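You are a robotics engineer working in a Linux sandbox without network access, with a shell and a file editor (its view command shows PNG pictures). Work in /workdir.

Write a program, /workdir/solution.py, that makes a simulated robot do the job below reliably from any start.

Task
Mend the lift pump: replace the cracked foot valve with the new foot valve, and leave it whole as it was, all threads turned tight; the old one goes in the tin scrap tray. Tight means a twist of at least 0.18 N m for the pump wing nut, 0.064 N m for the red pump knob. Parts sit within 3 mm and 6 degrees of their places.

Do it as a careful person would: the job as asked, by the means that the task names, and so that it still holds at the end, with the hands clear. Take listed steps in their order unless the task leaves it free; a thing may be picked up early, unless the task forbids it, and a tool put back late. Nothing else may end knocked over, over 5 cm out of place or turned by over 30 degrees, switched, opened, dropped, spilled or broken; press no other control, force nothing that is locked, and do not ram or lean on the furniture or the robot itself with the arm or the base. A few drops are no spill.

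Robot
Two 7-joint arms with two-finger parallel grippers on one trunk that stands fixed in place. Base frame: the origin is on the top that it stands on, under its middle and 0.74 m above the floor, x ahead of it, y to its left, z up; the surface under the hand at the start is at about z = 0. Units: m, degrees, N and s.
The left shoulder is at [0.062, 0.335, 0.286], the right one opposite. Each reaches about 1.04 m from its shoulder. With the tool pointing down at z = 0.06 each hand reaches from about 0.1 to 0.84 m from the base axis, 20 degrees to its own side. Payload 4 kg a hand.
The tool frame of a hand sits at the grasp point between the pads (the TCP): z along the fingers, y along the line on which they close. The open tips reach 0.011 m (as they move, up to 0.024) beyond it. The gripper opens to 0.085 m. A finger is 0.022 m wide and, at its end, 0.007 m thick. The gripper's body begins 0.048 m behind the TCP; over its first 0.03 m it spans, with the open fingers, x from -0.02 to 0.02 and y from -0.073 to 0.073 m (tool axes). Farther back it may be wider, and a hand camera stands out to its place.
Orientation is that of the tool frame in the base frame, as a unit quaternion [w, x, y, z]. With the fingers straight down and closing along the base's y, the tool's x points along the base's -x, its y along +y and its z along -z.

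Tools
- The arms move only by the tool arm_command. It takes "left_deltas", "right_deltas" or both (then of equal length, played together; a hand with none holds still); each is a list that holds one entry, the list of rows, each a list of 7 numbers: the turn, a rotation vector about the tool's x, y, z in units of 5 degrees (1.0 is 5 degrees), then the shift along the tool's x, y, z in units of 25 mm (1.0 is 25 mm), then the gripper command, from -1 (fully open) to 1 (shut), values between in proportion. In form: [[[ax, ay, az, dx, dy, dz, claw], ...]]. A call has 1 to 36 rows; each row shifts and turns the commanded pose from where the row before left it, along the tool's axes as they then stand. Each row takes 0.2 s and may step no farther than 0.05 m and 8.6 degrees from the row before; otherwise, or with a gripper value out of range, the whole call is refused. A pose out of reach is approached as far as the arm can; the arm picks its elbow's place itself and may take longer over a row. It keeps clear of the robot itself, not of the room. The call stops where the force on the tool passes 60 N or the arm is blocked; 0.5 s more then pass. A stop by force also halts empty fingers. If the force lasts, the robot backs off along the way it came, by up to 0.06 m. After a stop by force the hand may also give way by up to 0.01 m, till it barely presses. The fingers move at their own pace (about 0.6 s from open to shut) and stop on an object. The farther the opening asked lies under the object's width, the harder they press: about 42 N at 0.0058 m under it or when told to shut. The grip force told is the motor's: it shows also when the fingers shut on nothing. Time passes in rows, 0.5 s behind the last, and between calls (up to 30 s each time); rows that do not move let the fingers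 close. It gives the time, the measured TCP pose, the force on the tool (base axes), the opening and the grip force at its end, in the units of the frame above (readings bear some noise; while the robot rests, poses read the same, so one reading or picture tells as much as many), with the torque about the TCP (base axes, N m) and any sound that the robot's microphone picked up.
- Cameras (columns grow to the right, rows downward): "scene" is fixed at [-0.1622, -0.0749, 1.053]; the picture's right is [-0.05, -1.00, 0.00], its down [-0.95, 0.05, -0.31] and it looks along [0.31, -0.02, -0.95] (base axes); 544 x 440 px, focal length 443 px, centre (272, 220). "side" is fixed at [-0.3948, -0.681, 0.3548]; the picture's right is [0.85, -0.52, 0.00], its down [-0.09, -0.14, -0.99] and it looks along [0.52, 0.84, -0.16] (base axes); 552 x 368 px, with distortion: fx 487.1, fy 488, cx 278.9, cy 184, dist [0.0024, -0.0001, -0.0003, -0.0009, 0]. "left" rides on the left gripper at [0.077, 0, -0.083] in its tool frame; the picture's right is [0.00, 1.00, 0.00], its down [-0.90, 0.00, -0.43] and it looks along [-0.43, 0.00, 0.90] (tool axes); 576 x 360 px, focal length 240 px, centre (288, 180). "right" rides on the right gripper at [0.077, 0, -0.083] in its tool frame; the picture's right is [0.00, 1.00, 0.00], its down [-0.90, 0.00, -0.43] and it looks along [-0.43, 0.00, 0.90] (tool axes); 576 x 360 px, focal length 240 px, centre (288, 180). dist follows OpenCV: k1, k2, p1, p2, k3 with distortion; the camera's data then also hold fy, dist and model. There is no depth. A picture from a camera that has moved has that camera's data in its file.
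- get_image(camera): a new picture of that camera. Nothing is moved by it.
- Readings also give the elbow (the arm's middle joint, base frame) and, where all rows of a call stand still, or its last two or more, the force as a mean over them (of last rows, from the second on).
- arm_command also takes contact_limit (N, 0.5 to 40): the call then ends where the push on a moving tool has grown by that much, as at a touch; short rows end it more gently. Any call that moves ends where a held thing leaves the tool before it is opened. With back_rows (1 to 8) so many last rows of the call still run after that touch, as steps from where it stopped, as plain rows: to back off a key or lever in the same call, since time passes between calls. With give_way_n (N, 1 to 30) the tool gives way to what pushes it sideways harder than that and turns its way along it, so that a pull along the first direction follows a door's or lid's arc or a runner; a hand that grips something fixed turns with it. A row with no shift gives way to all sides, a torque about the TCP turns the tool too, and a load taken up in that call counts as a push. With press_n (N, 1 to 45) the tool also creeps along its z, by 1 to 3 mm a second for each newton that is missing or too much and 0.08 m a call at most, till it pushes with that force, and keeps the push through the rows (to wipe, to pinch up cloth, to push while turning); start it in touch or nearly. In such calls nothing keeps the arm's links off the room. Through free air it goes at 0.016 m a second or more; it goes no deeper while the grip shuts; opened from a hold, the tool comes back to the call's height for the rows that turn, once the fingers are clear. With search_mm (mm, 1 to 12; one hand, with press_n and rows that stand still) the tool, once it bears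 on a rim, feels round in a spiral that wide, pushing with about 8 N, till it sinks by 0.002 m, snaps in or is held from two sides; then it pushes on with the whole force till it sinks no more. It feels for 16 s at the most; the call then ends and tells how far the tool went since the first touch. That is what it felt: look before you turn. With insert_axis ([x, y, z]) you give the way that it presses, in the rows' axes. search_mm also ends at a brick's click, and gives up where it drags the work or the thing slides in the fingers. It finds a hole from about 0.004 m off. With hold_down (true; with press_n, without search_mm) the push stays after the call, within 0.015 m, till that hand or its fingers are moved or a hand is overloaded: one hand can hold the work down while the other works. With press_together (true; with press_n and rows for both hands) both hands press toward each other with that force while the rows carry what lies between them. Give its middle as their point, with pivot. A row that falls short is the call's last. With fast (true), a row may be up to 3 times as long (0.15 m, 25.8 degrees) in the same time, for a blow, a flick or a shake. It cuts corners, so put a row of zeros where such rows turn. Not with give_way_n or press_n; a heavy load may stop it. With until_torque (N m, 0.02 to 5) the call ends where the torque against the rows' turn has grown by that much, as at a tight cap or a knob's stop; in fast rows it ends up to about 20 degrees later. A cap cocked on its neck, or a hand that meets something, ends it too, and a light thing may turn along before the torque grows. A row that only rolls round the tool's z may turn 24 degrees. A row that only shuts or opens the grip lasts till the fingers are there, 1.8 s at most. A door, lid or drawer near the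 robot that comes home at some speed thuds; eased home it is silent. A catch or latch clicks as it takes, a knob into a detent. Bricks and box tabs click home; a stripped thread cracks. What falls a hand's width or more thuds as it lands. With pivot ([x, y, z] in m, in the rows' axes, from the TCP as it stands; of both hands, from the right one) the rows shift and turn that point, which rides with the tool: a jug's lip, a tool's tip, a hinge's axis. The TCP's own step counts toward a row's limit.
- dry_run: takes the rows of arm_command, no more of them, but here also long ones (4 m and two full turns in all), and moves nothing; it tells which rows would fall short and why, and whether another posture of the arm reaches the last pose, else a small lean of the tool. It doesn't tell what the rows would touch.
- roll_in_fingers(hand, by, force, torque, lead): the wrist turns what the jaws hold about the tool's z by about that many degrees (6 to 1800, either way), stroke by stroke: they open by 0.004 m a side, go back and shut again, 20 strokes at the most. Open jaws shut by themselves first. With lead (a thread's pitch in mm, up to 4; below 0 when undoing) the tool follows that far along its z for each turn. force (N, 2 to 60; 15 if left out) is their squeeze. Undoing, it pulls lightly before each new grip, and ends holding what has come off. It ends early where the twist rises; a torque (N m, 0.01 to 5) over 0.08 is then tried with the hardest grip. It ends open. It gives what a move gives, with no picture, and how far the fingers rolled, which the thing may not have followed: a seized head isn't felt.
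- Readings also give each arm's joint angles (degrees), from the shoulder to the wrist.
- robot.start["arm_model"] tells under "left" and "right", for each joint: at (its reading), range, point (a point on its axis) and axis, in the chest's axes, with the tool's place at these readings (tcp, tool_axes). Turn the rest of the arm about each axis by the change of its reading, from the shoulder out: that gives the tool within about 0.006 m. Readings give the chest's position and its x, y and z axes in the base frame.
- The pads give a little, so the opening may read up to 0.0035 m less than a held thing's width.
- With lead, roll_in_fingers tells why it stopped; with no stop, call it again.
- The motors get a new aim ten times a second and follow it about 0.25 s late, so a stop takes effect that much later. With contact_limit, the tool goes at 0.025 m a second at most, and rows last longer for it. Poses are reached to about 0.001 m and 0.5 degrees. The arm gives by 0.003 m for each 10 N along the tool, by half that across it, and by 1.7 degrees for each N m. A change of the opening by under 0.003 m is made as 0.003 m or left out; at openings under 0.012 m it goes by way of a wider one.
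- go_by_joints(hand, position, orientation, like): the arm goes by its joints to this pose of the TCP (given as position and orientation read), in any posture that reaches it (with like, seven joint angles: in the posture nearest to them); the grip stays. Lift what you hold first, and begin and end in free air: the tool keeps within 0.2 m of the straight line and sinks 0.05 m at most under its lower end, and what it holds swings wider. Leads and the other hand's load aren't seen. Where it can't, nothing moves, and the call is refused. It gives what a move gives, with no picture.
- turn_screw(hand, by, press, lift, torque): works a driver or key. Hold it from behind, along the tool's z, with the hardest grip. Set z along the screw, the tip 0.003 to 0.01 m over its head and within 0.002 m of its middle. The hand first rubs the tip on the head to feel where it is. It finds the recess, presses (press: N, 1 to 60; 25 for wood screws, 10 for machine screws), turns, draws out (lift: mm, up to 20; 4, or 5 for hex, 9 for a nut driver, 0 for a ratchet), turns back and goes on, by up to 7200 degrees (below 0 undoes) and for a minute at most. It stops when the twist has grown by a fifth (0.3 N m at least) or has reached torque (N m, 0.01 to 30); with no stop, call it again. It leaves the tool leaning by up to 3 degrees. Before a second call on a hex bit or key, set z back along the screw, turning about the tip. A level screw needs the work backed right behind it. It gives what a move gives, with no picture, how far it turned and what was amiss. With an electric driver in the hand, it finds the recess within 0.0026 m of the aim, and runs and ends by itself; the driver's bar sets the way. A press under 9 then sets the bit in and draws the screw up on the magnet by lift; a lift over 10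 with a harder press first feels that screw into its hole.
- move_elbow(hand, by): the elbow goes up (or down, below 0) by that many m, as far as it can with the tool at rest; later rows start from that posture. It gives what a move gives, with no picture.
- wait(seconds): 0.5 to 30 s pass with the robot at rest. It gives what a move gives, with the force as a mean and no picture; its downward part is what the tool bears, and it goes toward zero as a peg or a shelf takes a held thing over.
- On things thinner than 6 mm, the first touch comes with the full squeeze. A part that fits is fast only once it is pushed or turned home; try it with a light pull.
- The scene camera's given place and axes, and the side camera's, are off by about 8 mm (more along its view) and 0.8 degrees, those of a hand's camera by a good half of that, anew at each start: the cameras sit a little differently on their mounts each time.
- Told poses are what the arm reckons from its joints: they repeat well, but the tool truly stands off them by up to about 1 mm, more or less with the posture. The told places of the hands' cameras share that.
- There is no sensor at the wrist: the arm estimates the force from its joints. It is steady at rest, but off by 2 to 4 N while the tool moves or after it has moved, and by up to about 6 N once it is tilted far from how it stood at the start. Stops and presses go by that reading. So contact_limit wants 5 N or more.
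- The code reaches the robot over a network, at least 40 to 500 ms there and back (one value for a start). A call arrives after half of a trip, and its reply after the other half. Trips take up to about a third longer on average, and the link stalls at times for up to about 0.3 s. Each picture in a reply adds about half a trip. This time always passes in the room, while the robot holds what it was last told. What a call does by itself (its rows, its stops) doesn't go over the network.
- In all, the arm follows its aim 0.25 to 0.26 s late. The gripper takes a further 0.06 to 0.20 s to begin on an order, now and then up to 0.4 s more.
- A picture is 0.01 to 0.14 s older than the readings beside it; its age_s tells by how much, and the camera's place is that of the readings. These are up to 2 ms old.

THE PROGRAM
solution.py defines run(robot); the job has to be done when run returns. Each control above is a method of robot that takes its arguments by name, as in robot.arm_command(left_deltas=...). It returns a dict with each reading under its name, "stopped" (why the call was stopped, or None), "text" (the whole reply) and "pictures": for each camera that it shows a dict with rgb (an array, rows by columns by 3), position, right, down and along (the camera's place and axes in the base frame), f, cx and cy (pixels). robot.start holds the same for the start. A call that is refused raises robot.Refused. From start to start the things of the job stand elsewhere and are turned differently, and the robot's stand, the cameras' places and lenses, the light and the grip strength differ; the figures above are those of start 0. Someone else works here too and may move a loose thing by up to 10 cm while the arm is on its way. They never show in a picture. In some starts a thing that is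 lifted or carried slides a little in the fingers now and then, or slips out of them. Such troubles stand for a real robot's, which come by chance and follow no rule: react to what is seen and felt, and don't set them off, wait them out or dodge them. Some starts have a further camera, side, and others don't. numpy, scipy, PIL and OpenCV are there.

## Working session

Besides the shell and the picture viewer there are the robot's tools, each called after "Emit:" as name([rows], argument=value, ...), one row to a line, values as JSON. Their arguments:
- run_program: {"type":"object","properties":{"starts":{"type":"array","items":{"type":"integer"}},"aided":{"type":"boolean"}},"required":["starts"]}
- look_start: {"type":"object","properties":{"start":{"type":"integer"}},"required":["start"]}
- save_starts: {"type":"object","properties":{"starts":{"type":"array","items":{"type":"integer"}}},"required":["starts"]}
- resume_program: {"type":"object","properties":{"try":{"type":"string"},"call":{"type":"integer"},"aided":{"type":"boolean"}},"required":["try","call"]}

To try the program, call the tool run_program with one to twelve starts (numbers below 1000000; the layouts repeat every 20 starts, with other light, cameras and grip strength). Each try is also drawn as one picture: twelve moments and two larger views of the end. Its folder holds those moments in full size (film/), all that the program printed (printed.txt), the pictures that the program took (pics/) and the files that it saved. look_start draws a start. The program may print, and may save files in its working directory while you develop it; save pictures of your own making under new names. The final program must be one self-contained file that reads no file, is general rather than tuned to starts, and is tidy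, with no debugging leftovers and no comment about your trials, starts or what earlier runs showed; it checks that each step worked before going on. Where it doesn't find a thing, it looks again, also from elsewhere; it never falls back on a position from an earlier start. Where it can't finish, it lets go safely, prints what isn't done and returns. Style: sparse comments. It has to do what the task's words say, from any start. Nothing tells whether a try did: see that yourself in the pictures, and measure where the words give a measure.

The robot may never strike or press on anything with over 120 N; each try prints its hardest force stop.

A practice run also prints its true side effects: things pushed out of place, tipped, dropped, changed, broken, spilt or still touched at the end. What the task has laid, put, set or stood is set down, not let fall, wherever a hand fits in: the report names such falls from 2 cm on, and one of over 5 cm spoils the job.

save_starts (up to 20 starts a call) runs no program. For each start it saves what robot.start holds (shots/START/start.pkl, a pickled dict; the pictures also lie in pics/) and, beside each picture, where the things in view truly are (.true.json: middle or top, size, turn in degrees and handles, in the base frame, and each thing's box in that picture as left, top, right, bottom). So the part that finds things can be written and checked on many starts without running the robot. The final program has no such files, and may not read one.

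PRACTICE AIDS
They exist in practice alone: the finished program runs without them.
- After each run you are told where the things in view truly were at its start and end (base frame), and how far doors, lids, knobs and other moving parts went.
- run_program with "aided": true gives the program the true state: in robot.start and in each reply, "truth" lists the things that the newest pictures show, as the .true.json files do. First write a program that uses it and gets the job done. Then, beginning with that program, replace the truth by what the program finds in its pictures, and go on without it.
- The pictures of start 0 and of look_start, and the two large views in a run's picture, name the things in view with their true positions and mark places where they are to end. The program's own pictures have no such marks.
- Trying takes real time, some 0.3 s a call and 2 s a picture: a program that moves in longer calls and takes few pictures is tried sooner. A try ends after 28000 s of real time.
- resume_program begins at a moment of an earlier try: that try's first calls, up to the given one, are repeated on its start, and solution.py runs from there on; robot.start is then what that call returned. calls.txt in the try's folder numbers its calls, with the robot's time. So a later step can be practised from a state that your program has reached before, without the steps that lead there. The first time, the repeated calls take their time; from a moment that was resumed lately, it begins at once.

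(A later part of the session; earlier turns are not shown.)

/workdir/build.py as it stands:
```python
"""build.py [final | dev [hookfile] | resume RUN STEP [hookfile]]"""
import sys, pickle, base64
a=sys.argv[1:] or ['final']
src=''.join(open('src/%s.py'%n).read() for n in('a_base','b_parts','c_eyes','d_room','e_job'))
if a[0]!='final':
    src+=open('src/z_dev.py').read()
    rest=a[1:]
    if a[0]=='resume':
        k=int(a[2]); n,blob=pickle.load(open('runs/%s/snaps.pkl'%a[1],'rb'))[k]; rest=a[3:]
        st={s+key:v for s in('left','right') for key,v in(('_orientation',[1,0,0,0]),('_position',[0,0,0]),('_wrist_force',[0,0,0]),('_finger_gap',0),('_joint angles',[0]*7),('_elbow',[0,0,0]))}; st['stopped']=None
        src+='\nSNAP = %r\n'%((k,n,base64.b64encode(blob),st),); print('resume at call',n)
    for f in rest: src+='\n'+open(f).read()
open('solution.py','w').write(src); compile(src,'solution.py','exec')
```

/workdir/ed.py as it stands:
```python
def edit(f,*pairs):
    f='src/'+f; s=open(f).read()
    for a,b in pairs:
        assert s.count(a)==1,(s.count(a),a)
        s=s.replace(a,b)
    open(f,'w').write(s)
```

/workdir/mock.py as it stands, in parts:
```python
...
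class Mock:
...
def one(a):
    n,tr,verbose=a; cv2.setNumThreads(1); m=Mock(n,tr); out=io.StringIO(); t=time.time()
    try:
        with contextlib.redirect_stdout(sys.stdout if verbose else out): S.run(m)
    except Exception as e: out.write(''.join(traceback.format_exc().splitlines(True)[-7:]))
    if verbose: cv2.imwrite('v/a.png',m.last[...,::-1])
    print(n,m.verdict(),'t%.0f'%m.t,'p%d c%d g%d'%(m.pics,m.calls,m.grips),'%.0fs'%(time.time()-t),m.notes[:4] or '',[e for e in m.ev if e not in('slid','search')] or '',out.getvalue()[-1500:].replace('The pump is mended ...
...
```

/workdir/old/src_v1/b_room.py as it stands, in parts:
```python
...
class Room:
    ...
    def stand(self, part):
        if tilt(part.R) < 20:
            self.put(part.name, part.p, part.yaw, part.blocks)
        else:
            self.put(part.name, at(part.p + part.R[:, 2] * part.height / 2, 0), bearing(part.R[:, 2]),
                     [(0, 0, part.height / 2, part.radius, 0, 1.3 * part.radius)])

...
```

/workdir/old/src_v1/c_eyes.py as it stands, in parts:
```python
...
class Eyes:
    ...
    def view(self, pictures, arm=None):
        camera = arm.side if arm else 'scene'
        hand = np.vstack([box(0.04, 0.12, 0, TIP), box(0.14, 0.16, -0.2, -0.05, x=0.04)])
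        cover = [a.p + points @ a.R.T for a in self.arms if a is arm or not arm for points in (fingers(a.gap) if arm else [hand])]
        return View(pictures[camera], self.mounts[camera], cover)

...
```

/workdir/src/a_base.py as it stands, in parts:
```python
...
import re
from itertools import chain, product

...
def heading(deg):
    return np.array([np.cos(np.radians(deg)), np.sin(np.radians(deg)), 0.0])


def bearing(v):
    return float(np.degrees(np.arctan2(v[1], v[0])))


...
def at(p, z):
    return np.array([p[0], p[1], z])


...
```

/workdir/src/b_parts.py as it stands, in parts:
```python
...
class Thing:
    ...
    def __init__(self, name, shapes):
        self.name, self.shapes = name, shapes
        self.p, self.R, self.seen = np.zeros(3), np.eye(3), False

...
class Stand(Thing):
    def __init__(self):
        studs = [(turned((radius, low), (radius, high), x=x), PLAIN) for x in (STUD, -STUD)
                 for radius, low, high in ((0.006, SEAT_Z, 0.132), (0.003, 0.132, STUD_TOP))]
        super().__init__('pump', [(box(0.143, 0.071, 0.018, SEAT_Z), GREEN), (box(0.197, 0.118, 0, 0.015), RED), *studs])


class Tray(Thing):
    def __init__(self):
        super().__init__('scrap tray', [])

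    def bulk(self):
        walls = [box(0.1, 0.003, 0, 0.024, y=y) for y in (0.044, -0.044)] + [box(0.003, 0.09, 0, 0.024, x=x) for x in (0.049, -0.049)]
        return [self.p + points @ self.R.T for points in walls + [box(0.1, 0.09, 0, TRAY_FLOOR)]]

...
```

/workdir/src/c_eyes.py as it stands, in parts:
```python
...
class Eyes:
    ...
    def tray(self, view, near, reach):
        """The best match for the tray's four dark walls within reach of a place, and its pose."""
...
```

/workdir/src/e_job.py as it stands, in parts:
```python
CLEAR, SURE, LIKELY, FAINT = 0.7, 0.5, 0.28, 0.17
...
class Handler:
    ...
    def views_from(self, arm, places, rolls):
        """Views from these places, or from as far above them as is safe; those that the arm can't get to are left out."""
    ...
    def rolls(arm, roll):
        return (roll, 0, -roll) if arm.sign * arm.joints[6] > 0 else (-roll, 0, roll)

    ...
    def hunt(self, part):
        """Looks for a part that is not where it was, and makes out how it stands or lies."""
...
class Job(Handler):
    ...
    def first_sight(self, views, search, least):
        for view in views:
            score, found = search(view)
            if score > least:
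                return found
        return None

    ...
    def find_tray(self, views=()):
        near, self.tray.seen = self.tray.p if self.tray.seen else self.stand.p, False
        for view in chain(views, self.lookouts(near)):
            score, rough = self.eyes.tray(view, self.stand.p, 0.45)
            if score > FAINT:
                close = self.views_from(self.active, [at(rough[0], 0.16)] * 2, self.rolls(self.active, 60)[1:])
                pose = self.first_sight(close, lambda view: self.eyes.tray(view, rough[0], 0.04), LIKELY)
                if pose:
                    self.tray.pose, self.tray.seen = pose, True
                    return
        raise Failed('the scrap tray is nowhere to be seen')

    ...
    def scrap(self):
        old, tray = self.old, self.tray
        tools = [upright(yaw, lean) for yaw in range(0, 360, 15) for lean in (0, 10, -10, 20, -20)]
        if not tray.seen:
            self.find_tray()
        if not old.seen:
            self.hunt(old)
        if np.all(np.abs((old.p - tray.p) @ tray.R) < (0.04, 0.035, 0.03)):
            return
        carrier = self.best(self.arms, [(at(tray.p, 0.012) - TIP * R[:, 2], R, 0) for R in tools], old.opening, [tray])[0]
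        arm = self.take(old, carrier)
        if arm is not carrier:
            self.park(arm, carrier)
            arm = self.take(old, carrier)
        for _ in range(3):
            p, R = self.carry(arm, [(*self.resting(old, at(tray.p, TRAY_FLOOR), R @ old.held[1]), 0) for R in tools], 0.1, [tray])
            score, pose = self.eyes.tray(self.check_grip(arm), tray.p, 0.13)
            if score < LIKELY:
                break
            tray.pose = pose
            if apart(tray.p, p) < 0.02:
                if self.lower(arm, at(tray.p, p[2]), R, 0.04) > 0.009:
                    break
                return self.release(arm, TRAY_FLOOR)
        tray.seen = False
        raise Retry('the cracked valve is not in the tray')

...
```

```bash
cd /workdir; export OMP_NUM_THREADS=1 OPENBLAS_NUM_THREADS=1; cat > /tmp/e.py <<'EOF'
from ed import edit
edit('e_job.py',
('''                close = self.views_from(self.active, [at(rough[0], 0.16)] * 2, self.rolls(self.active, 60)[1:])
                pose = self.first_sight(close, lambda view: self.eyes.tray(view, rough[0], 0.04), LIKELY)
''','''                inward = heading(bearing(self.stand.p - rough[0]))
                places = [at(rough[0] + inward * by, 0.18) for by in (0, 0, 0.05, 0.05, 0.05, 0.1)]
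                close = islice(self.views_from(self.active, places, (0, 70, -70, 110, 0, -110)), 2)
                pose = self.first_sight(close, lambda view: self.eyes.tray(view, rough[0], 0.04), LIKELY)
'''))
edit('a_base.py',('from itertools import chain, product','from itertools import chain, islice, product'))
EOF
PYTHONPATH=/workdir python3 /tmp/e.py; time python3 mock.py "range(20)"; time python3 mock.py "range(20,60)" dsm
```

```text
0 OK t406 p35 c216 g10 10s   
1 OK t410 p35 c216 g10 10s   
2 OK t409 p35 c216 g10 10s   
3 OK t421 p38 c229 g11 11s   
4 OK t413 p35 c216 g10 10s   
5 OK t462 p41 c243 g11 11s   
6 OK t428 p38 c229 g11 11s   
7 OK t402 p35 c216 g10 10s   
8 OK t427 p38 c229 g11 11s   
9 OK t424 p38 c229 g11 11s   
11 OK t433 p38 c229 g11 10s   
10 OK t396 p35 c216 g10 17s   
12 OK t429 p38 c229 g11 11s   
13 OK t471 p41 c243 g11 12s   
14 OK t423 p38 c229 g11 11s   
15 OK t433 p38 c229 g11 11s   
16 OK t465 p41 c243 g11 12s   
17 OK t415 p35 c216 g10 10s   
18 OK t404 p35 c216 g10 11s   
19 OK t409 p35 c216 g10 10s   
20 OK t452 p45 c246 g11 16s  ['moved plunger[0.26 0.07 0.  ]', 'drop n2 0'] the second wing nut slipped out | 
21 OK t545 p57 c296 g13 19s ['hit r scrap tray t187'] ['drop new 180', 'moved n1[-0.04  0.18  0.  ]'] the new valve slipped out | 
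23 OK t521 p54 c285 g12 17s  ['drop n1 117', 'moved n1[-0.14  0.06  0.  ]'] the first wing nut slipped out | 
22 OK t536 p54 c285 g12 22s  ['moved plunger[-0.23  0.18  0.  ]', 'drop plunger 89'] the plunger slipped out | 
25 OK t530 p50 c278 g12 15s ['hit r barrel t279'] ['drop new 112', 'moved barrel[0.39 0.17 0.  ]'] the new valve slipped out | 
24 OK t540 p54 c285 g12 20s  ['moved plunger[0.27 0.01 0.  ]', 'drop barrel 89'] the barrel slipped out | 
26 OK t543 p49 c277 g12 17s  ['drop barrel 89'] the barrel slipped out | 
27 OK t446 p45 c246 g11 15s ['hit l scrap tray t183'] ['drop barrel 0', 'moved n2[ 0.08 -0.18  0.  ]'] the barrel slipped out | 
28 OK t485 p46 c253 g11 14s  ['moved n1[-0.12  0.14  0.  ]'] 
29 OK t567 p62 c309 g13 21s  ['moved n1[-0.    0.19  0.  ]', 'drop new 112'] the new valve slipped out | 
30 OK t550 p54 c293 g12 22s ['hit l scrap tray t191'] ['drop plunger 89', 'moved n1[-0.13  0.12  0.  ]'] the plunger slipped out | 
31 OK t610 p58 c321 g14 15s ['hit r scrap tray t189'] ['drop new 180'] the new valve slipped out | 
32 OK t524 p51 c274 g12 16s  ['moved barrel[0.45 0.12 0.  ]', 'drop plunger 0'] the plunger slipped out | 
33 OK t589 p57 c306 g13 17s  ['drop n2 117', 'moved plunger[0.26 0.05 0.  ]'] the second wing nut slipped out | 
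34 OK t466 p43 c241 g10 12s ['hit r scrap tray t184'] ['moved new[0.13 0.05 0.  ]'] 
35 OK t487 p48 c261 g12 15s  ['drop old 0', 'moved n1[-0.07  0.13  0.  ]'] the cracked valve slipped out | 
37 OK t517 p51 c273 g12 16s  ['moved new[0.4 0.1 0. ]', 'drop barrel 0'] the barrel slipped out | 
36 OK t677 p69 c365 g16 22s  ['moved plunger[ 0.26 -0.11  0.  ]', 'drop new 180'] the new valve slipped out | 
39 ['old'] t443 p40 c236 g11 13s  ['drop old 180', 'moved scrap tray[-0.12  0.15  0.  ]'] the cracked valve slipped out | 
38 OK t530 p55 c291 g13 17s  ['moved n1[0.03 0.18 0.  ]', 'drop n1 117'] the cover does not go home | the first wing nut slipped out | 
40 OK t541 p50 c284 g12 15s  ['drop n2 89', 'moved barrel[-0.42  0.11  0.  ]'] the second wing nut slipped out | 
41 OK t482 p46 c261 g12 15s ['hit r leaflet t413'] ['drop n2 117', 'moved leaflet[0.03 0.39 0.  ]'] the second wing nut slipped out | 
42 OK t409 p35 c216 g10 9s  ['moved leaflet[0.15 0.38 0.  ]'] 
43 OK t487 p51 c271 g12 14s  ['drop n1 89', 'moved n1[-0.13 -0.26  0.  ]'] the first wing nut slipped out | 
44 OK t546 p57 c296 g13 19s  ['drop barrel 179', 'moved n2[0.12 0.16 0.  ]'] the barrel slipped out | 
45 OK t606 p60 c321 g14 19s ['hit r scrap tray t185'] ['moved plunger[-0.31  0.12  0.  ]', 'drop new 112'] the new valve slipped out | 
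46 OK t579 p60 c311 g14 19s  ['moved plunger[0.23 0.02 0.  ]', 'drop n2 89'] the second wing nut slipped out | 
47 OK t537 p59 c302 g13 22s ['rammed plunger t331'] ['drop plunger 89', 'moved n1[-0.06  0.12  0.  ]'] the plunger slipped out | the cover does not go home | the plunger did not come up: the arm falls short | 
48 OK t569 p57 c300 g13 20s  ['drop plunger 89', 'moved n1[-0.05  0.15  0.  ]'] the plunger slipped out | 
49 OK t583 p58 c314 g15 17s  ['drop barrel 89', 'moved barrel[0.24 0.05 0.  ]'] the barrel slipped out | 
50 ['n1', 'n2', 'plunger', 'barrel', 'n1 loose', 'n2 loose'] t327 p41 c168 g6 15s  ['moved barrel[-0.13  0.61  0.  ]'] Stopped, as the barrel is nowhere to be seen. 
51 OK t520 p49 c276 g13 13s  ['drop n1 89', 'moved n1[0.38 0.48 0.  ]'] the first wing nut slipped out | 
53 OK t538 p51 c280 g12 16s ['hit r scrap tray t245'] ['drop plunger 89', 'moved new[ 0.39 -0.01  0.  ]'] the plunger slipped out | 
52 ['n1', 'n2', 'plunger', 'n1 loose', 'n2 loose'] t506 p72 c305 g15 35s ['hit r leaflet t332'] ['drop plunger 89', 'moved n1[0.05 0.2  0.  ]'] the plunger slipped out | Stopped, as the plunger cannot be gripped straight. 
54 OK t595 p57 c314 g13 21s  ['drop plunger 89', 'moved barrel[-0.29  0.18  0.  ]'] the plunger slipped out | 
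55 OK t481 p46 c262 g13 13s  ['drop n1 0'] the first wing nut slipped out | 
56 OK t626 p62 c338 g15 19s  ['drop new 180', 'moved barrel[0.39 0.11 0.  ]'] the new valve slipped out | 
57 OK t572 p54 c293 g12 18s  ['drop barrel 89', 'moved n2[0.14 0.16 0.  ]'] the barrel slipped out | 
58 OK t450 p45 c246 g11 13s  ['drop n2 0', 'moved n2[0.15 0.14 0.  ]'] the second wing nut slipped out | 
59 OK t430 p40 c228 g10 12s  ['moved n1[-0.03  0.2   0.  ]'] 
real	1m53.757s
user	3m31.736s
sys	0m7.036s

real	5m44.863s
user	11m3.375s
sys	0m14.131s
```

```bash
cd /workdir; export OMP_NUM_THREADS=1 OPENBLAS_NUM_THREADS=1; cat > t13.py <<'EOF'
import mock,sys,numpy as np
S=mock.S; _t=S.Eyes.tray
def tray(s,view,near,reach):
    r=_t(s,view,near,reach); m=s.robot; print('t%.0f tray'%m.t,reach,round(r[0],2),r[1] and (r[1][0]-m.tray.p).round(3),view.told[0].round(2))
    return r
S.Eyes.tray=tray
_n=mock.Mock.note
def note(s,t):
    if not any(n.split(' t')[0]==t for n in s.notes):
        for k,a in s.A.items(): print(t,k,(a['p']-s.tray.p)@s.tray.R,a['gap'],a['hold'] and (a['hold'].name,((a['hold'].p-s.tray.p)@s.tray.R).round(4)))
    _n(s,t)
mock.Mock.note=note
mock.one((int(sys.argv[1]),'dsm',True))
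EOF
python3 t13.py 34; python3 t13.py 39; python3 t13.py 31
```

```text
t27 tray 0.45 0.57 [ 0.001 -0.     0.   ] [-0.18  0.03  1.37]
t30 tray 0.04 0.64 [ 0.001 -0.     0.   ] [0.19 0.26 0.26]
t180 tray 0.13 0.6 [ 0.001 -0.     0.   ] [0.21 0.25 0.22]
hit r scrap tray left [0.33902405 0.06800263 0.60919965] 0.085 None
hit r scrap tray right [-2.55287673e-05 -1.10349384e-03  3.16961529e-02] 0.018 ('old', array([-0.001 , -0.0019,  0.0422]))
The pump is mended.
34 OK t466 p43 c241 g10 13s ['hit r scrap tray t184'] ['moved new[0.13 0.05 0.  ]'] 
t28 tray 0.45 0.67 [-0. -0.  0.] [0.1  0.04 1.03]
t32 tray 0.04 0.62 [-0. -0.  0.] [0.39 0.36 0.26]
Trying again: the cracked valve slipped out
t215 tray 0.13 0.6 [-0. -0.  0.] [0.28 0.33 0.23]
The pump is mended.
39 ['old'] t443 p40 c236 g11 12s  ['drop old 180', 'moved scrap tray[-0.12  0.15  0.  ]'] 
t26 tray 0.45 0.7 [-0.001 -0.001  0.   ] [-0.16 -0.04  1.36]
t30 tray 0.04 0.61 [ 0.002 -0.002  0.   ] [0.28 0.29 0.26]
t185 tray 0.13 0.57 [-0.001 -0.002  0.   ] [0.21 0.27 0.22]
hit r scrap tray left [-0.13503809  0.2125417   0.60919965] 0.085 None
hit r scrap tray right [2.35214356e-03 3.59266114e-05 3.18812367e-02] 0.018 ('old', array([0.0025, 0.0002, 0.0421]))
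Trying again: the new valve slipped out
The pump is mended.
31 OK t610 p58 c321 g14 15s ['hit r scrap tray t189'] ['drop new 180'] 
```

```bash
cd /workdir; export OMP_NUM_THREADS=1 OPENBLAS_NUM_THREADS=1; cat > /tmp/e.py <<'EOF'
from ed import edit
edit('e_job.py',
('''        if not tray.seen:
            self.find_tray()
        if not old.seen:
            self.hunt(old)
        if np.all(np.abs((old.p - tray.p) @ tray.R) < (0.04, 0.035, 0.03)):
            return
''','''        if not old.seen:
            self.hunt(old)
        if not tray.seen or tray.holds(old):
            self.find_tray()
        if tray.holds(old):
            return
'''))
edit('b_parts.py',
('''        super().__init__('scrap tray', [])
''','''        super().__init__('scrap tray', [])

    def holds(self, part):
        return np.all(np.abs((part.p - self.p) @ self.R) < (0.04, 0.035, 0.03))
'''))
EOF
PYTHONPATH=/workdir python3 /tmp/e.py; echo "SHOOT = True" > hook_shoot.py; python3 build.py dev hook_shoot.py; cp -r src old/src_032
```

```text
(no output)
```

Emit:
run_program(starts=[9,14,17,18,28,16,19,13,2,3], aided=true)

```text
start 9: the program ran to its end; ended at 1052 s after 834 calls; force stops 1, the hardest at 62 N; side effects: none; picture: runs/032_start9/film.png
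truly, at the start (base frame, m): new foot valve middle [0.199, -0.187, 0.011], turned 149.0 degrees; pump barrel middle [0.19, 0.005, 0.075], turned -90.0 degrees; pump plunger middle [0.21, 0.005, 0.119], turned -90.0 degrees; white rod guide middle [0.21, 0.005, 0.123], turned -90.0 degrees; pump cover middle [0.21, 0.005, 0.142], turned -90.0 degrees; pump wing nut middle [0.21, 0.061, 0.153], turned -90.0 degrees; pump wing nut middle [0.21, -0.051, 0.153], turned -90.0 degrees; red pump knob middle [0.21, 0.005, 0.195], turned -90.0 degrees; tin scrap tray top [0.209, 0.237, 0.004], turned -102.0 degrees; leaflet middle [0.542, -0.1, 0.133], turned -102.0 degrees; tin scrap tray middle [0.209, 0.237, 0.012], turned -102.0 degrees
truly, at the end (base frame, m): new foot valve middle [0.211, 0.004, 0.041], turned -131.0 degrees; pump barrel middle [0.19, 0.004, 0.075], turned -92.0 degrees; pump plunger middle [0.211, 0.005, 0.119], turned -92.0 degrees; white rod guide middle [0.21, 0.005, 0.123], turned -91.0 degrees; pump cover middle [0.211, 0.006, 0.142], turned -90.0 degrees; pump wing nut middle [0.329, -0.07, 0.011], turned -134.0 degrees; pump wing nut middle [0.33, 0.005, 0.011], turned -58.0 degrees; red pump knob middle [0.211, 0.007, 0.195], turned -92.0 degrees; cracked foot valve middle [0.209, 0.243, 0.015], turned -135.0 degrees; tin scrap tray top [0.209, 0.237, 0.004], turned -102.0 degrees; leaflet middle [0.542, -0.1, 0.133], turned -102.0 degrees
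Trying again: the first wing nut did not come tight on the cover
Trying again: the first wing nut did not come tight on the cover
Trying again: the first wing nut did not come tight on the cover
Trying again: the first wing nut did not come tight on the cover
Trying again: the first wing nut did not come tight on the cover
Trying again: the first wing nut did not come tight on the cover
Trying again: the first wing nut did not come tight on the cover
Trying again: the first wing nut did not come tight on the cover
Stopped, as it went wrong too often. Not done: tighten the first wing nut; tighten the second wing nut; take the hand away.

start 14: the program ran to its end; ended at 1020 s after 701 calls; force stops 0; side effects: none; picture: runs/032_start14/film.png
truly, at the start (base frame, m): new foot valve middle [0.2, -0.189, 0.011], turned -23.0 degrees; pump barrel middle [0.14, 0.005, 0.075], turned -90.0 degrees; pump plunger middle [0.16, 0.005, 0.119], turned -90.0 degrees; white rod guide middle [0.16, 0.005, 0.123], turned -90.0 degrees; pump cover middle [0.16, 0.005, 0.142], turned -90.0 degrees; pump wing nut middle [0.16, 0.061, 0.153], turned -90.0 degrees; pump wing nut middle [0.16, -0.051, 0.153], turned -90.0 degrees; red pump knob middle [0.16, 0.005, 0.195], turned -90.0 degrees; tin scrap tray top [0.17, 0.187, 0.004], turned 14.0 degrees; leaflet middle [0.563, -0.067, 0.133], turned -87.0 degrees; tin scrap tray middle [0.17, 0.187, 0.012], turned 14.0 degrees
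truly, at the end (base frame, m): new foot valve middle [0.16, 0.004, 0.041], turned -53.0 degrees; pump barrel middle [0.141, 0.005, 0.075], turned -91.0 degrees; pump plunger middle [0.161, 0.005, 0.119], turned -90.0 degrees; white rod guide middle [0.161, 0.005, 0.123], turned -90.0 degrees; pump cover middle [0.161, 0.005, 0.142], turned -90.0 degrees; pump wing nut middle [0.281, -0.071, 0.011], turned -138.0 degrees; pump wing nut middle [0.28, 0.005, 0.011], turned 120.0 degrees; red pump knob middle [0.161, 0.005, 0.195], turned -90.0 degrees; cracked foot valve middle [0.176, 0.194, 0.015], turned -165.0 degrees; tin scrap tray top [0.17, 0.187, 0.004], turned 14.0 degrees; leaflet middle [0.563, -0.067, 0.133], turned -87.0 degrees
Trying again: the fingers missed the first wing nut
Trying again: the first wing nut did not come tight on the cover
Trying again: the first wing nut did not come tight on the cover
Trying again: the first wing nut did not come tight on the cover
Trying again: the first wing nut did not come tight on the cover
Trying again: the first wing nut did not come tight on the cover
Trying again: the first wing nut did not come tight on the cover
Trying again: the first wing nut did not come tight on the cover
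Stopped, as it went wrong too often. Not done: tighten the first wing nut; tighten the second wing nut; take the hand away.

start 17: the program ran to its end; ended at 1036 s after 728 calls; force stops 0; side effects: none; picture: runs/032_start17/film.png
truly, at the start (base frame, m): new foot valve middle [0.344, -0.344, 0.011], turned 49.0 degrees; pump barrel middle [0.19, 0.105, 0.075], turned -90.0 degrees; pump plunger middle [0.21, 0.105, 0.119], turned -90.0 degrees; white rod guide middle [0.21, 0.105, 0.123], turned -90.0 degrees; pump cover middle [0.21, 0.105, 0.142], turned -90.0 degrees; pump wing nut middle [0.21, 0.161, 0.153], turned -90.0 degrees; pump wing nut middle [0.21, 0.049, 0.153], turned -90.0 degrees; red pump knob middle [0.21, 0.105, 0.195], turned -90.0 degrees; tin scrap tray top [0.227, 0.334, 0.004], turned -73.0 degrees; leaflet middle [0.586, 0.13, 0.133], turned -97.0 degrees; tin scrap tray middle [0.227, 0.334, 0.012], turned -73.0 degrees
truly, at the end (base frame, m): new foot valve middle [0.211, 0.106, 0.041], turned 149.0 degrees; pump barrel middle [0.189, 0.106, 0.075], turned -96.0 degrees; pump plunger middle [0.21, 0.105, 0.119], turned -106.0 degrees; white rod guide middle [0.21, 0.105, 0.123], turned -93.0 degrees; pump cover middle [0.211, 0.106, 0.142], turned -90.0 degrees; pump wing nut middle [0.33, 0.03, 0.011], turned -135.0 degrees; pump wing nut middle [0.332, 0.104, 0.011], turned -60.0 degrees; red pump knob middle [0.211, 0.106, 0.195], turned -106.0 degrees; cracked foot valve middle [0.232, 0.335, 0.015], turned -120.0 degrees; tin scrap tray top [0.227, 0.334, 0.004], turned -73.0 degrees
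Trying again: the first wing nut did not come tight on the cover
Trying again: the first wing nut did not come tight on the cover
Trying again: the first wing nut did not come tight on the cover
Trying again: the first wing nut did not come tight on the cover
Trying again: the first wing nut did not come tight on the cover
Trying again: the first wing nut did not come tight on the cover
Trying again: the first wing nut did not come tight on the cover
Trying again: the first wing nut did not come tight on the cover
Stopped, as it went wrong too often. Not done: tighten the first wing nut; tighten the second wing nut; take the hand away.

start 18: the program ran to its end; ended at 1189 s after 817 calls; force stops 0; side effects: none; picture: runs/032_start18/film.png
truly, at the start (base frame, m): new foot valve middle [0.277, -0.169, 0.011], turned -117.0 degrees; pump barrel middle [0.19, 0.055, 0.075], turned -90.0 degrees; pump plunger middle [0.21, 0.055, 0.119], turned -90.0 degrees; white rod guide middle [0.21, 0.055, 0.123], turned -90.0 degrees; pump cover middle [0.21, 0.055, 0.142], turned -90.0 degrees; pump wing nut middle [0.21, 0.111, 0.153], turned -90.0 degrees; pump wing nut middle [0.21, -0.001, 0.153], turned -90.0 degrees; red pump knob middle [0.21, 0.055, 0.195], turned -90.0 degrees; tin scrap tray top [0.252, 0.253, 0.004], turned -104.0 degrees; leaflet middle [0.541, 0.072, 0.133], turned -102.0 degrees; tin scrap tray middle [0.252, 0.253, 0.012], turned -104.0 degrees
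truly, at the end (base frame, m): new foot valve middle [0.21, 0.055, 0.041], turned -79.0 degrees; pump barrel middle [0.19, 0.054, 0.075], turned -91.0 degrees; pump plunger middle [0.21, 0.055, 0.119], turned -90.0 degrees; white rod guide middle [0.21, 0.054, 0.123], turned -90.0 degrees; pump cover middle [0.21, 0.055, 0.142], turned -90.0 degrees; pump wing nut middle [0.33, -0.021, 0.011], turned -122.0 degrees; pump wing nut middle [0.21, -0.001, 0.157], turned -89.0 degrees; red pump knob middle [0.21, 0.055, 0.195], turned -90.0 degrees; cracked foot valve middle [0.257, 0.261, 0.015], turned -106.0 degrees; tin scrap tray top [0.252, 0.253, 0.004], turned -104.0 degrees
Trying again: the first wing nut is not on its stud
Trying again: the first wing nut is stuck
Trying again: the first wing nut did not come tight on the cover
Trying again: the first wing nut is not on its stud
Trying again: the first wing nut is stuck
Trying again: the first wing nut did not come tight on the cover
Trying again: the first wing nut did not come tight on the cover
Trying again: the first wing nut did not come tight on the cover
Trying again: the first wing nut did not come tight on the cover
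Trying again: the first wing nut is not on its stud
Stopped, as it went wrong too often. Not done: tighten the first wing nut; tighten the second wing nut; take the hand away.

start 28: the program ran to its end; ended at 1276 s after 777 calls; force stops 0; side effects: none; picture: runs/032_start28/film.png
truly, at the start (base frame, m): new foot valve middle [0.23, -0.228, 0.011], turned -1.0 degrees; pump barrel middle [0.24, 0.155, 0.075], turned -90.0 degrees; pump plunger middle [0.26, 0.155, 0.119], turned -90.0 degrees; white rod guide middle [0.26, 0.155, 0.123], turned -90.0 degrees; pump cover middle [0.26, 0.155, 0.142], turned -90.0 degrees; pump wing nut middle [0.26, 0.211, 0.153], turned -90.0 degrees; pump wing nut middle [0.26, 0.099, 0.153], turned -90.0 degrees; red pump knob middle [0.26, 0.155, 0.195], turned -90.0 degrees; tin scrap tray top [0.271, 0.398, 0.004], turned -69.0 degrees; leaflet middle [0.561, 0.188, 0.133], turned -84.0 degrees; tin scrap tray middle [0.271, 0.398, 0.012], turned -69.0 degrees
truly, at the end (base frame, m): new foot valve middle [0.261, 0.154, 0.041], turned 109.0 degrees; pump barrel middle [0.24, 0.155, 0.075], turned -92.0 degrees; pump plunger middle [0.26, 0.155, 0.119], turned -90.0 degrees; white rod guide middle [0.26, 0.155, 0.123], turned -90.0 degrees; pump cover middle [0.26, 0.154, 0.142], turned -90.0 degrees; pump wing nut middle [0.38, 0.08, 0.011], turned -118.0 degrees; pump wing nut middle [0.38, 0.17, 0.011], turned 45.0 degrees; red pump knob middle [0.26, 0.155, 0.195], turned -90.0 degrees; cracked foot valve middle [0.275, 0.398, 0.015], turned -135.0 degrees; tin scrap tray top [0.271, 0.398, 0.004], turned -69.0 degrees
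Trying again: the first wing nut did not come tight on the cover
Trying again: the first wing nut did not come tight on the cover
Trying again: the first wing nut did not come tight on the cover
Trying again: the first wing nut did not come tight on the cover
Trying again: the first wing nut did not come tight on the cover
Trying again: the first wing nut did not come tight on the cover
Trying again: the first wing nut did not come tight on the cover
Trying again: the first wing nut did not come tight on the cover
Stopped, as it went wrong too often. Not done: tighten the first wing nut; tighten the second wing nut; take the hand away.

start 16: the program ran to its end; ended at 713 s after 373 calls; force stops 0; side effects: none; picture: runs/032_start16/film.png
truly, at the start (base frame, m): new foot valve middle [0.156, -0.254, 0.011], turned 106.0 degrees; pump barrel middle [0.24, 0.105, 0.075], turned -90.0 degrees; pump plunger middle [0.26, 0.105, 0.119], turned -90.0 degrees; white rod guide middle [0.26, 0.105, 0.123], turned -90.0 degrees; pump cover middle [0.26, 0.105, 0.142], turned -90.0 degrees; pump wing nut middle [0.26, 0.161, 0.153], turned -90.0 degrees; pump wing nut middle [0.26, 0.049, 0.153], turned -90.0 degrees; red pump knob middle [0.26, 0.105, 0.195], turned -90.0 degrees; tin scrap tray top [0.325, 0.286, 0.004], turned -80.0 degrees; leaflet middle [0.574, 0.063, 0.133], turned -97.0 degrees; tin scrap tray middle [0.325, 0.286, 0.012], turned -80.0 degrees
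truly, at the end (base frame, m): new foot valve middle [0.261, 0.105, 0.041], turned 151.0 degrees; pump barrel middle [0.24, 0.105, 0.075], turned -92.0 degrees; pump plunger middle [0.269, -0.055, 0.061], turned -111.0 degrees; white rod guide middle [0.264, -0.08, 0.035], turned -111.0 degrees; pump cover middle [0.266, -0.067, 0.049], turned -105.0 degrees; pump wing nut middle [0.381, 0.015, 0.011], turned -137.0 degrees; pump wing nut middle [0.38, 0.104, 0.011], turned -62.0 degrees; red pump knob middle [0.278, -0.004, 0.116], turned -111.0 degrees; cracked foot valve middle [0.326, 0.29, 0.015], turned -105.0 degrees; tin scrap tray top [0.325, 0.286, 0.004], turned -80.0 degrees; tin scrap tray middle [0.325, 0.286, 0.012], turned -80.0 degrees
Trying again: the barrel slipped out
Trying again: the barrel slipped out
Stopped, as the plunger is nowhere to be seen. Not done: put on the plunger and cover; tighten the first wing nut; tighten the second wing nut; take the hand away.

start 19: the program ran to its end; ended at 1030 s after 763 calls; force stops 0; side effects: none; picture: runs/032_start19/film.png
truly, at the start (base frame, m): new foot valve middle [0.37, -0.152, 0.011], turned -3.0 degrees; pump barrel middle [0.24, 0.105, 0.075], turned -90.0 degrees; pump plunger middle [0.26, 0.105, 0.119], turned -90.0 degrees; pump cover middle [0.26, 0.105, 0.142], turned -90.0 degrees; pump wing nut middle [0.26, 0.161, 0.153], turned -90.0 degrees; pump wing nut middle [0.26, 0.049, 0.153], turned -90.0 degrees; red pump knob middle [0.26, 0.105, 0.195], turned -90.0 degrees; tin scrap tray top [0.353, 0.287, 0.004], turned -62.0 degrees; tin scrap tray middle [0.353, 0.287, 0.012], turned -62.0 degrees; leaflet middle [0.615, 0.088, 0.133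], turned -89.0 degrees
truly, at the end (base frame, m): new foot valve middle [0.261, 0.105, 0.041], turned 27.0 degrees; pump barrel middle [0.24, 0.104, 0.075], turned -92.0 degrees; pump plunger middle [0.26, 0.105, 0.119], turned -88.0 degrees; pump cover middle [0.261, 0.106, 0.142], turned -90.0 degrees; pump wing nut middle [0.38, 0.03, 0.011], turned -135.0 degrees; pump wing nut middle [0.38, 0.104, 0.011], turned -60.0 degrees; red pump knob middle [0.261, 0.107, 0.195], turned -88.0 degrees; cracked foot valve middle [0.357, 0.289, 0.015], turned -105.0 degrees; tin scrap tray top [0.353, 0.287, 0.004], turned -62.0 degrees
Trying again: the first wing nut did not come tight on the cover
Trying again: the first wing nut did not come tight on the cover
Trying again: the first wing nut did not come tight on the cover
Trying again: the first wing nut did not come tight on the cover
Trying again: the first wing nut did not come tight on the cover
Trying again: the first wing nut did not come tight on the cover
Trying again: the first wing nut did not come tight on the cover
Trying again: the first wing nut did not come tight on the cover
Stopped, as it went wrong too often. Not done: tighten the first wing nut; tighten the second wing nut; take the hand away.

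start 13: the program ran to its end; ended at 1235 s after 788 calls; force stops 0; side effects: none; picture: runs/032_start13/film.png
truly, at the start (base frame, m): new foot valve middle [0.243, -0.303, 0.011], turned 83.0 degrees; pump barrel middle [0.19, 0.055, 0.075], turned -90.0 degrees; pump plunger middle [0.21, 0.055, 0.119], turned -90.0 degrees; white rod guide middle [0.21, 0.055, 0.123], turned -90.0 degrees; pump cover middle [0.21, 0.055, 0.142], turned -90.0 degrees; pump wing nut middle [0.21, 0.111, 0.153], turned -90.0 degrees; pump wing nut middle [0.21, -0.001, 0.153], turned -90.0 degrees; red pump knob middle [0.21, 0.055, 0.195], turned -90.0 degrees; tin scrap tray top [0.255, 0.273, 0.004], turned -98.0 degrees; leaflet middle [0.512, -0.072, 0.133], turned -84.0 degrees; tin scrap tray middle [0.255, 0.273, 0.012], turned -98.0 degrees
truly, at the end (base frame, m): new foot valve middle [0.21, 0.054, 0.041], turned 113.0 degrees; pump barrel middle [0.191, 0.055, 0.075], turned -90.0 degrees; pump plunger middle [0.21, 0.056, 0.119], turned -90.0 degrees; white rod guide middle [0.21, 0.055, 0.123], turned -90.0 degrees; pump cover middle [0.21, 0.055, 0.142], turned -90.0 degrees; pump wing nut middle [0.33, -0.02, 0.011], turned -135.0 degrees; pump wing nut middle [0.33, 0.055, 0.011], turned -136.0 degrees; red pump knob middle [0.21, 0.056, 0.195], turned -90.0 degrees; cracked foot valve middle [0.256, 0.278, 0.015], turned -90.0 degrees; tin scrap tray top [0.255, 0.273, 0.004], turned -98.0 degrees; leaflet middle [0.512, -0.072, 0.133], turned -84.0 degrees
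Trying again: the first wing nut did not come tight on the cover
Trying again: the first wing nut did not come tight on the cover
Trying again: the first wing nut did not come tight on the cover
Trying again: the first wing nut did not come tight on the cover
Trying again: the first wing nut did not come tight on the cover
Trying again: the first wing nut did not come tight on the cover
Trying again: the first wing nut did not come tight on the cover
Trying again: the first wing nut did not come tight on the cover
Stopped, as it went wrong too often. Not done: tighten the first wing nut; tighten the second wing nut; take the hand away.

start 2: the program ran to its end; ended at 1030 s after 760 calls; force stops 1, the hardest at 61 N; side effects: none; picture: runs/032_start2/film.png
truly, at the start (base frame, m): new foot valve middle [0.287, -0.381, 0.011], turned 31.0 degrees; pump barrel middle [0.19, 0.005, 0.075], turned -90.0 degrees; pump plunger middle [0.21, 0.005, 0.119], turned -90.0 degrees; white rod guide middle [0.21, 0.005, 0.123], turned -90.0 degrees; pump cover middle [0.21, 0.005, 0.142], turned -90.0 degrees; pump wing nut middle [0.21, 0.061, 0.153], turned -90.0 degrees; pump wing nut middle [0.21, -0.051, 0.153], turned -90.0 degrees; red pump knob middle [0.21, 0.005, 0.195], turned -90.0 degrees; tin scrap tray top [0.115, 0.208, 0.004], turned -97.0 degrees; leaflet middle [0.529, -0.124, 0.133], turned -94.0 degrees
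truly, at the end (base frame, m): new foot valve middle [0.21, 0.005, 0.041], turned 136.0 degrees; pump barrel middle [0.191, 0.005, 0.075], turned -90.0 degrees; pump plunger middle [0.212, 0.005, 0.119], turned -90.0 degrees; white rod guide middle [0.211, 0.005, 0.123], turned -90.0 degrees; pump cover middle [0.211, 0.005, 0.142], turned -90.0 degrees; pump wing nut middle [0.21, 0.061, 0.153], turned -76.0 degrees; pump wing nut middle [0.21, -0.051, 0.153], turned -77.0 degrees; red pump knob middle [0.212, 0.005, 0.195], turned -90.0 degrees; cracked foot valve middle [0.116, 0.207, 0.015], turned 120.0 degrees; tin scrap tray top [0.115, 0.208, 0.004], turned -97.0 degrees; leaflet middle [0.529, -0.124, 0.133], turned -94.0 degrees
Trying again: the first wing nut did not come tight on the cover
Trying again: the first wing nut did not come tight on the cover
Trying again: the first wing nut did not come tight on the cover
Trying again: the first wing nut did not come tight on the cover
Trying again: the second wing nut did not come tight on the cover
The pump is mended.

start 3: the program ran to its end; ended at 1205 s after 798 calls; force stops 0; side effects: none; picture: runs/032_start3/film.png
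truly, at the start (base frame, m): new foot valve middle [0.241, 0.221, 0.011], turned 2.0 degrees; pump barrel middle [0.455, 0.11, 0.075], turned -180.0 degrees; pump plunger middle [0.455, 0.09, 0.119], turned -180.0 degrees; white rod guide middle [0.455, 0.09, 0.123], turned -180.0 degrees; pump cover middle [0.455, 0.09, 0.142], turned -180.0 degrees; pump wing nut middle [0.511, 0.09, 0.153], turned -180.0 degrees; pump wing nut middle [0.399, 0.09, 0.153], turned -180.0 degrees; red pump knob middle [0.455, 0.09, 0.195], turned -180.0 degrees; tin scrap tray top [0.675, 0.173, 0.004], turned -170.0 degrees; leaflet middle [0.525, -0.305, 0.133], turned -174.0 degrees
truly, at the end (base frame, m): new foot valve middle [0.456, 0.091, 0.041], turned -15.0 degrees; pump barrel middle [0.455, 0.109, 0.075], turned 179.0 degrees; pump plunger middle [0.455, 0.09, 0.119], turned -180.0 degrees; pump cover middle [0.455, 0.091, 0.142], turned 180.0 degrees; pump wing nut middle [0.456, -0.028, 0.011], turned 93.0 degrees; pump wing nut middle [0.516, 0.209, 0.011], turned 71.0 degrees; red pump knob middle [0.455, 0.09, 0.195], turned -180.0 degrees; cracked foot valve middle [0.678, 0.173, 0.015], turned 180.0 degrees; tin scrap tray top [0.675, 0.173, 0.004], turned -170.0 degrees
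Trying again: the first wing nut slipped out
Trying again: the first wing nut slipped out
Trying again: the first wing nut did not come tight on the cover
Trying again: the first wing nut did not come tight on the cover
Trying again: the first wing nut did not come tight on the cover
Trying again: the first wing nut is not on its stud
Trying again: the first wing nut is stuck
Trying again: the first wing nut did not come tight on the cover
Trying again: the first wing nut did not come tight on the cover
Trying again: the first wing nut did not come tight on the cover
Stopped, as it went wrong too often. Not done: tighten the first wing nut; tighten the second wing nut; take the hand away.
```

```bash
cd /workdir; cat lg.sh; grep -n "felt" runs/032_start19/log.txt | head -60 | cut -c1-150
```

```text
#!/bin/bash
# lg.sh RUN [from [to]]
awk -v a=${2:-0} -v b=${3:-99999} '($1+0>=a && $1+0<=b) || $1!~/^[0-9]+$/' runs/$1/log.txt | sed 's/ wing nut//; s/cpu0\.[0-9]//; s/  */ /g; s/stopped in //; s/the force on the tool changed by as much as was asked.*/touch/; s/; the commanded pose.*//; s/ hand)/)/; s/ -> / /' | cut -c1-${W:-170}
146:206 339s    felt 1760 push -0.4 F[-0.3  0.3  2.7] Tz 0.06 twist 0.05 tips [-20.1  -6.4  13.3] 
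147:207 340s    felt 1740 push 0.0 F[-3.2 -0.1  1.8] Tz -0.11 twist -0.10 tips [-20.5   1.6  14. ] 
148:208 341s    felt 1720 push 1.3 F[-4.4  0.1  1.5] Tz -0.01 twist 0.03 tips [-19.7   9.7  13.2] 
149:209 342s    felt 1700 push 2.2 F[-3.6  0.1  2.5] Tz -0.07 twist -0.01 tips [-17.4  17.4  13.7] 
150:211 344s    felt 1680 push 3.7 F[-5.   1.2  2.4] Tz -0.13 twist -0.04 tips [-9.9 19.8 13.9] true 69 bel 81
151:213 345s    felt 1660 push 7.3 F[-7.1 -1.6  2.8] Tz -0.20 twist -0.07 tips [-3.8 18.8 13.8] true 44 bel 61
152:215 346s    felt 1650 push 9.3 F[-9.3 -2.2  2.1] Tz -0.23 twist -0.07 tips [-1.6 18.1 14. ] true 30 bel 51
153:216 348s    felt 1640 push 1.2 F[-1.4 -1.2  1.7] Tz 0.07 twist 0.09 tips [ 4.9 20.2 13.7] 
187:268 426s    felt 1400 push -2.5 F[-2.8  1.5  2.9] Tz 0.03 twist -0.02 tips [-21.1  -9.8  13.1] 
188:269 427s    felt 1380 push 0.5 F[-3.  -0.7  3.2] Tz 0.01 twist 0.01 tips [-21.3  -3.   13.2] 
189:270 428s    felt 1360 push 1.8 F[-3.2 -1.   1.3] Tz -0.24 twist -0.20 tips [-22.1   5.7  12.9] 
190:271 429s    felt 1340 push 1.5 F[-1.9 -0.5  1.2] Tz 0.03 twist 0.06 tips [-18.6  13.8  12.3] 
191:273 430s    felt 1320 push 3.9 F[-3.8 -1.4  0. ] Tz -0.19 twist -0.12 tips [-12.4  16.4  13.1] true 75 bel 84
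192:274 431s    felt 1300 push 1.6 F[-2.   1.4  1.6] Tz -0.04 twist -0.00 tips [-4.3 17.7 13.1] 
193:276 432s    felt 1280 push 9.1 F[-9.2 -0.9  1.4] Tz -0.03 twist 0.12 tips [-1.8 16.1 13.6] true 27 bel 44
194:278 434s    felt 1270 push 12.5 F[-13.6  -1.9   1.3] Tz -0.15 twist 0.05 tips [-0.9 15.3 13.8] true 19 bel 34
195:280 435s    felt 1260 push 17.0 F[-20.2  -2.7   0.3] Tz -0.34 twist -0.05 tips [-0.2 15.3 14.3] true 11 bel 24
196:282 436s    felt 1250 push 18.8 F[-25.7  -3.4  -0.4] Tz -0.57 twist -0.21 tips [-0.  14.9 14.6] true 8 bel 14
197:283 437s    felt 1245 push 1.4 F[-1.2  0.7  0.8] Tz 0.04 twist 0.09 tips [28.2 18.8 11.5] 
231:336 520s    felt 1400 push 0.8 F[-0.1 -1.   0.4] Tz -0.07 twist -0.05 tips [-21.6 -11.8  12.4] 
232:337 521s    felt 1380 push 0.3 F[-1.  -0.4  1.6] Tz -0.14 twist -0.14 tips [-22.1  -2.5  12.3] 
233:338 522s    felt 1360 push 1.5 F[-2.9 -0.9  1.4] Tz 0.02 twist 0.05 tips [-22.2   4.   12.1] 
234:339 523s    felt 1340 push 1.8 F[-2.5 -0.6  0.5] Tz -0.12 twist -0.08 tips [-20.3  13.2  12. ] 
235:341 524s    felt 1320 push 4.6 F[-5.5 -0.5  0.1] Tz -0.24 twist -0.14 tips [-14.   16.8  12.5] true 83 bel 88
236:343 525s    felt 1300 push 5.5 F[-5.7 -0.3  2. ] Tz -0.09 twist 0.01 tips [-5.9 18.2 12.4] true 51 bel 68
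237:345 527s    felt 1280 push 9.7 F[-9.8 -2.4  1.2] Tz -0.20 twist -0.04 tips [-2.9 17.4 12.9] true 34 bel 48
238:347 528s    felt 1270 push 12.4 F[-13.2  -2.4   1.4] Tz -0.24 twist -0.03 tips [-1.7 16.6 13.3] true 23 bel 38
239:349 529s    felt 1260 push 15.7 F[-18.   -2.4   1.4] Tz -0.23 twist 0.04 tips [-0.4 15.5 13.7] true 14 bel 28
240:351 530s    felt 1250 push 17.2 F[-22.4  -3.3   0.8] Tz -0.35 twist -0.03 tips [ 0.3 15.4 14.3] true 8 bel 18
241:352 532s    felt 1245 push 0.9 F[-0.2  1.2  1.3] Tz -0.05 twist -0.02 tips [14.  17.3 12.6] 
275:405 605s    felt 1940 push 1.0 F[-0.9  0.7  1.5] Tz 0.05 twist 0.07 tips [21.2  7.1 15.2] 
276:406 606s    felt 1920 push -0.8 F[-0.9 -0.8  0.7] Tz -0.14 twist -0.16 tips [21.3 -0.5 14.9] 
277:407 607s    felt 1900 push -0.7 F[-1.6 -0.2  0.4] Tz 0.06 twist 0.04 tips [21.4 -8.3 14.9] 
278:408 608s    felt 1880 push 0.0 F[-1.1  0.9  1.3] Tz -0.14 twist -0.14 tips [ 18.5 -16.   14.9] 
279:409 609s    felt 1860 push 1.0 F[-0.5  2.7  1. ] Tz 0.03 twist 0.06 tips [ 10.9 -18.6  14.6] 
280:410 610s    felt 1840 push -1.3 F[-0.9 -1.9  2. ] Tz 0.00 twist -0.03 tips [  3.  -20.3  14.9] 
281:412 611s    felt 1820 push 3.5 F[3.6 0.5 2.4] Tz -0.12 twist -0.05 tips [ -0.7 -18.1  14.9] true 36 bel 42
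282:413 613s    felt 1800 push -1.5 F[-1.7 -0.1  1.5] Tz 0.00 twist -0.03 tips [ -9.9 -19.   14.8] 
283:414 614s    felt 1780 push -0.4 F[-1.1 -0.5  1.4] Tz -0.13 twist -0.14 tips [-18.  -17.3  14.9] 
284:415 615s    felt 1760 push 2.4 F[-1.2 -3.1  2.5] Tz -0.18 twist -0.14 tips [-22.4 -10.6  14.9] 
285:416 616s    felt 1740 push -0.2 F[-2.3  0.1  1.6] Tz -0.12 twist -0.13 tips [-23.1  -2.1  14.7] 
286:417 617s    felt 1720 push 1.8 F[-2.  -1.2  3. ] Tz -0.18 twist -0.15 tips [-22.4   5.8  14.9] 
287:418 618s    felt 1700 push 1.3 F[-2.5  0.3  1.6] Tz 0.06 twist 0.09 tips [-19.8  13.6  15. ] 
288:420 619s    felt 1680 push 4.9 F[-5.1 -1.1  2.4] Tz -0.10 twist -0.01 tips [-13.2  15.9  15.1] true 79 bel 82
289:421 620s    felt 1660 push 2.6 F[-2.7  0.1  0.3] Tz 0.01 twist 0.06 tips [-4.5 17.2 14.3] 
290:423 622s    felt 1640 push 7.5 F[-7.8 -1.5  0.1] Tz -0.26 twist -0.14 tips [-2.4 15.4 14.6] true 30 bel 42
291:425 623s    felt 1630 push 10.0 F[-11.2  -2.2  -0.3] Tz -0.28 twist -0.12 tips [-1.2 14.9 15.3] true 19 bel 32
292:427 624s    felt 1620 push 13.5 F[-16.9  -3.1  -1. ] Tz -0.39 twist -0.16 tips [-0.5 14.4 15.8] true 13 bel 22
293:429 625s    felt 1610 push 16.4 F[-24.1  -4.3  -1.1] Tz -0.44 twist -0.13 tips [-0.1 13.9 16. ] true 8 bel 12
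294:431 627s    felt 1600 push 22.8 F[-44.6  -9.6  -2.8] Tz -0.75 twist -0.20 tips [ 1.3 13.9 17.2] true 1 bel 2
295:432 628s    felt 1595 push 2.5 F[-1.5  2.   2. ] Tz 0.02 twist 0.15 tips [48.5 18.3  9.7] 
329:485 705s    felt 1962 push 2.9 F[-3.1  1.5  0.6] Tz -0.09 twist -0.01 tips [20.  13.2 14.1] 
330:486 706s    felt 1942 push 0.3 F[-1.7 -0.1  1.7] Tz -0.08 twist -0.07 tips [22.2  5.7 14.2] 
331:487 707s    felt 1922 push 2.5 F[-2.3  2.8  1.9] Tz -0.09 twist -0.02 tips [22.2 -1.8 14.1] 
332:488 708s    felt 1902 push -1.6 F[-2.7 -0.4  2.9] Tz -0.15 twist -0.19 tips [ 21.  -10.5  14. ] 
333:489 709s    felt 1882 push -1.9 F[-1.5 -1.2  2.8] Tz -0.04 twist -0.09 tips [ 15.3 -16.7  13.7] 
334:490 710s    felt 1862 push -0.1 F[ 0.1 -0.4  2.2] Tz -0.16 twist -0.16 tips [  8.8 -16.9  13.9] 
335:491 711s    felt 1842 push -2.1 F[-2.1 -0.7  1.6] Tz -0.15 twist -0.19 tips [  0.4 -17.6  13.6] 
336:493 712s    felt 1822 push 6.0 F[6.5 0.7 4.1] Tz -0.16 twist -0.05 tips [ -1.1 -16.5  13.6] true 28 bel 33
337:495 714s    felt 1812 push 9.9 F[12.   1.6  6.4] Tz -0.31 twist -0.12 tips [ -2.1 -15.7  13.7] true 19 bel 23
```

```bash
cd /workdir; diff <(sed -n '/def finger/,/def turned_by/p;/def fasten/,/def attempt/p' old/src_031/e_job.py) <(sed -n '/def finger/,/def turned_by/p;/def fasten/,/def attempt/p' src/e_job.py); grep -n "ORBIT" old/src_031/*.py
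```

```text
7c7,8
<             tips = stud + 0.0235 * heading(wings + 143 * sense + by) + UP * (0.009 + PITCH * np.clip(undone + by, 0, THREAD) / 360)
---
>             way = heading(wings + 140 * sense + by)
>             tips = stud + way / np.linalg.norm((way @ self.stand.R)[:2] / ORBIT, 4) + UP * (0.009 + PITCH * np.clip(undone + by, 0, THREAD) / 360)
10,13c11,13
<         p = stop(-53 * sense)[0]
<         if apart(arm.aim, p) > 0.04:
<             self.travel(arm, at(p, 0.245), R, 0.0)
<         arm.follow([(at(p, 0.21), R, 0.0), (p + UP * 0.016, R, 0.0)])
---
>         p = stop(-50 * sense)[0]
>         self.approach(arm, at(p, 0.215), R, 0.0)
>         arm.go(p + UP * 0.016)
27c27
<         run = np.arange(53, seat + 100, -22.5)
---
>         run = np.arange(50, seat + 100, -22.5)
30c30
<         by, push, hardest = run[arm.rows_done] if len(run) > 1 else 53, 0, 0
---
>         by, push, hardest = run[arm.rows_done] if len(run) > 1 else 50, 0, 0
34c34,35
<             push = heading(nut.yaw - 53 + by) @ arm.force
---
>             push = heading(nut.yaw - 50 + by) @ arm.force
>             self.felt(nut, by - seat, push, by)
42a44,46
> 
>     def felt(self, *a):
>         pass
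```

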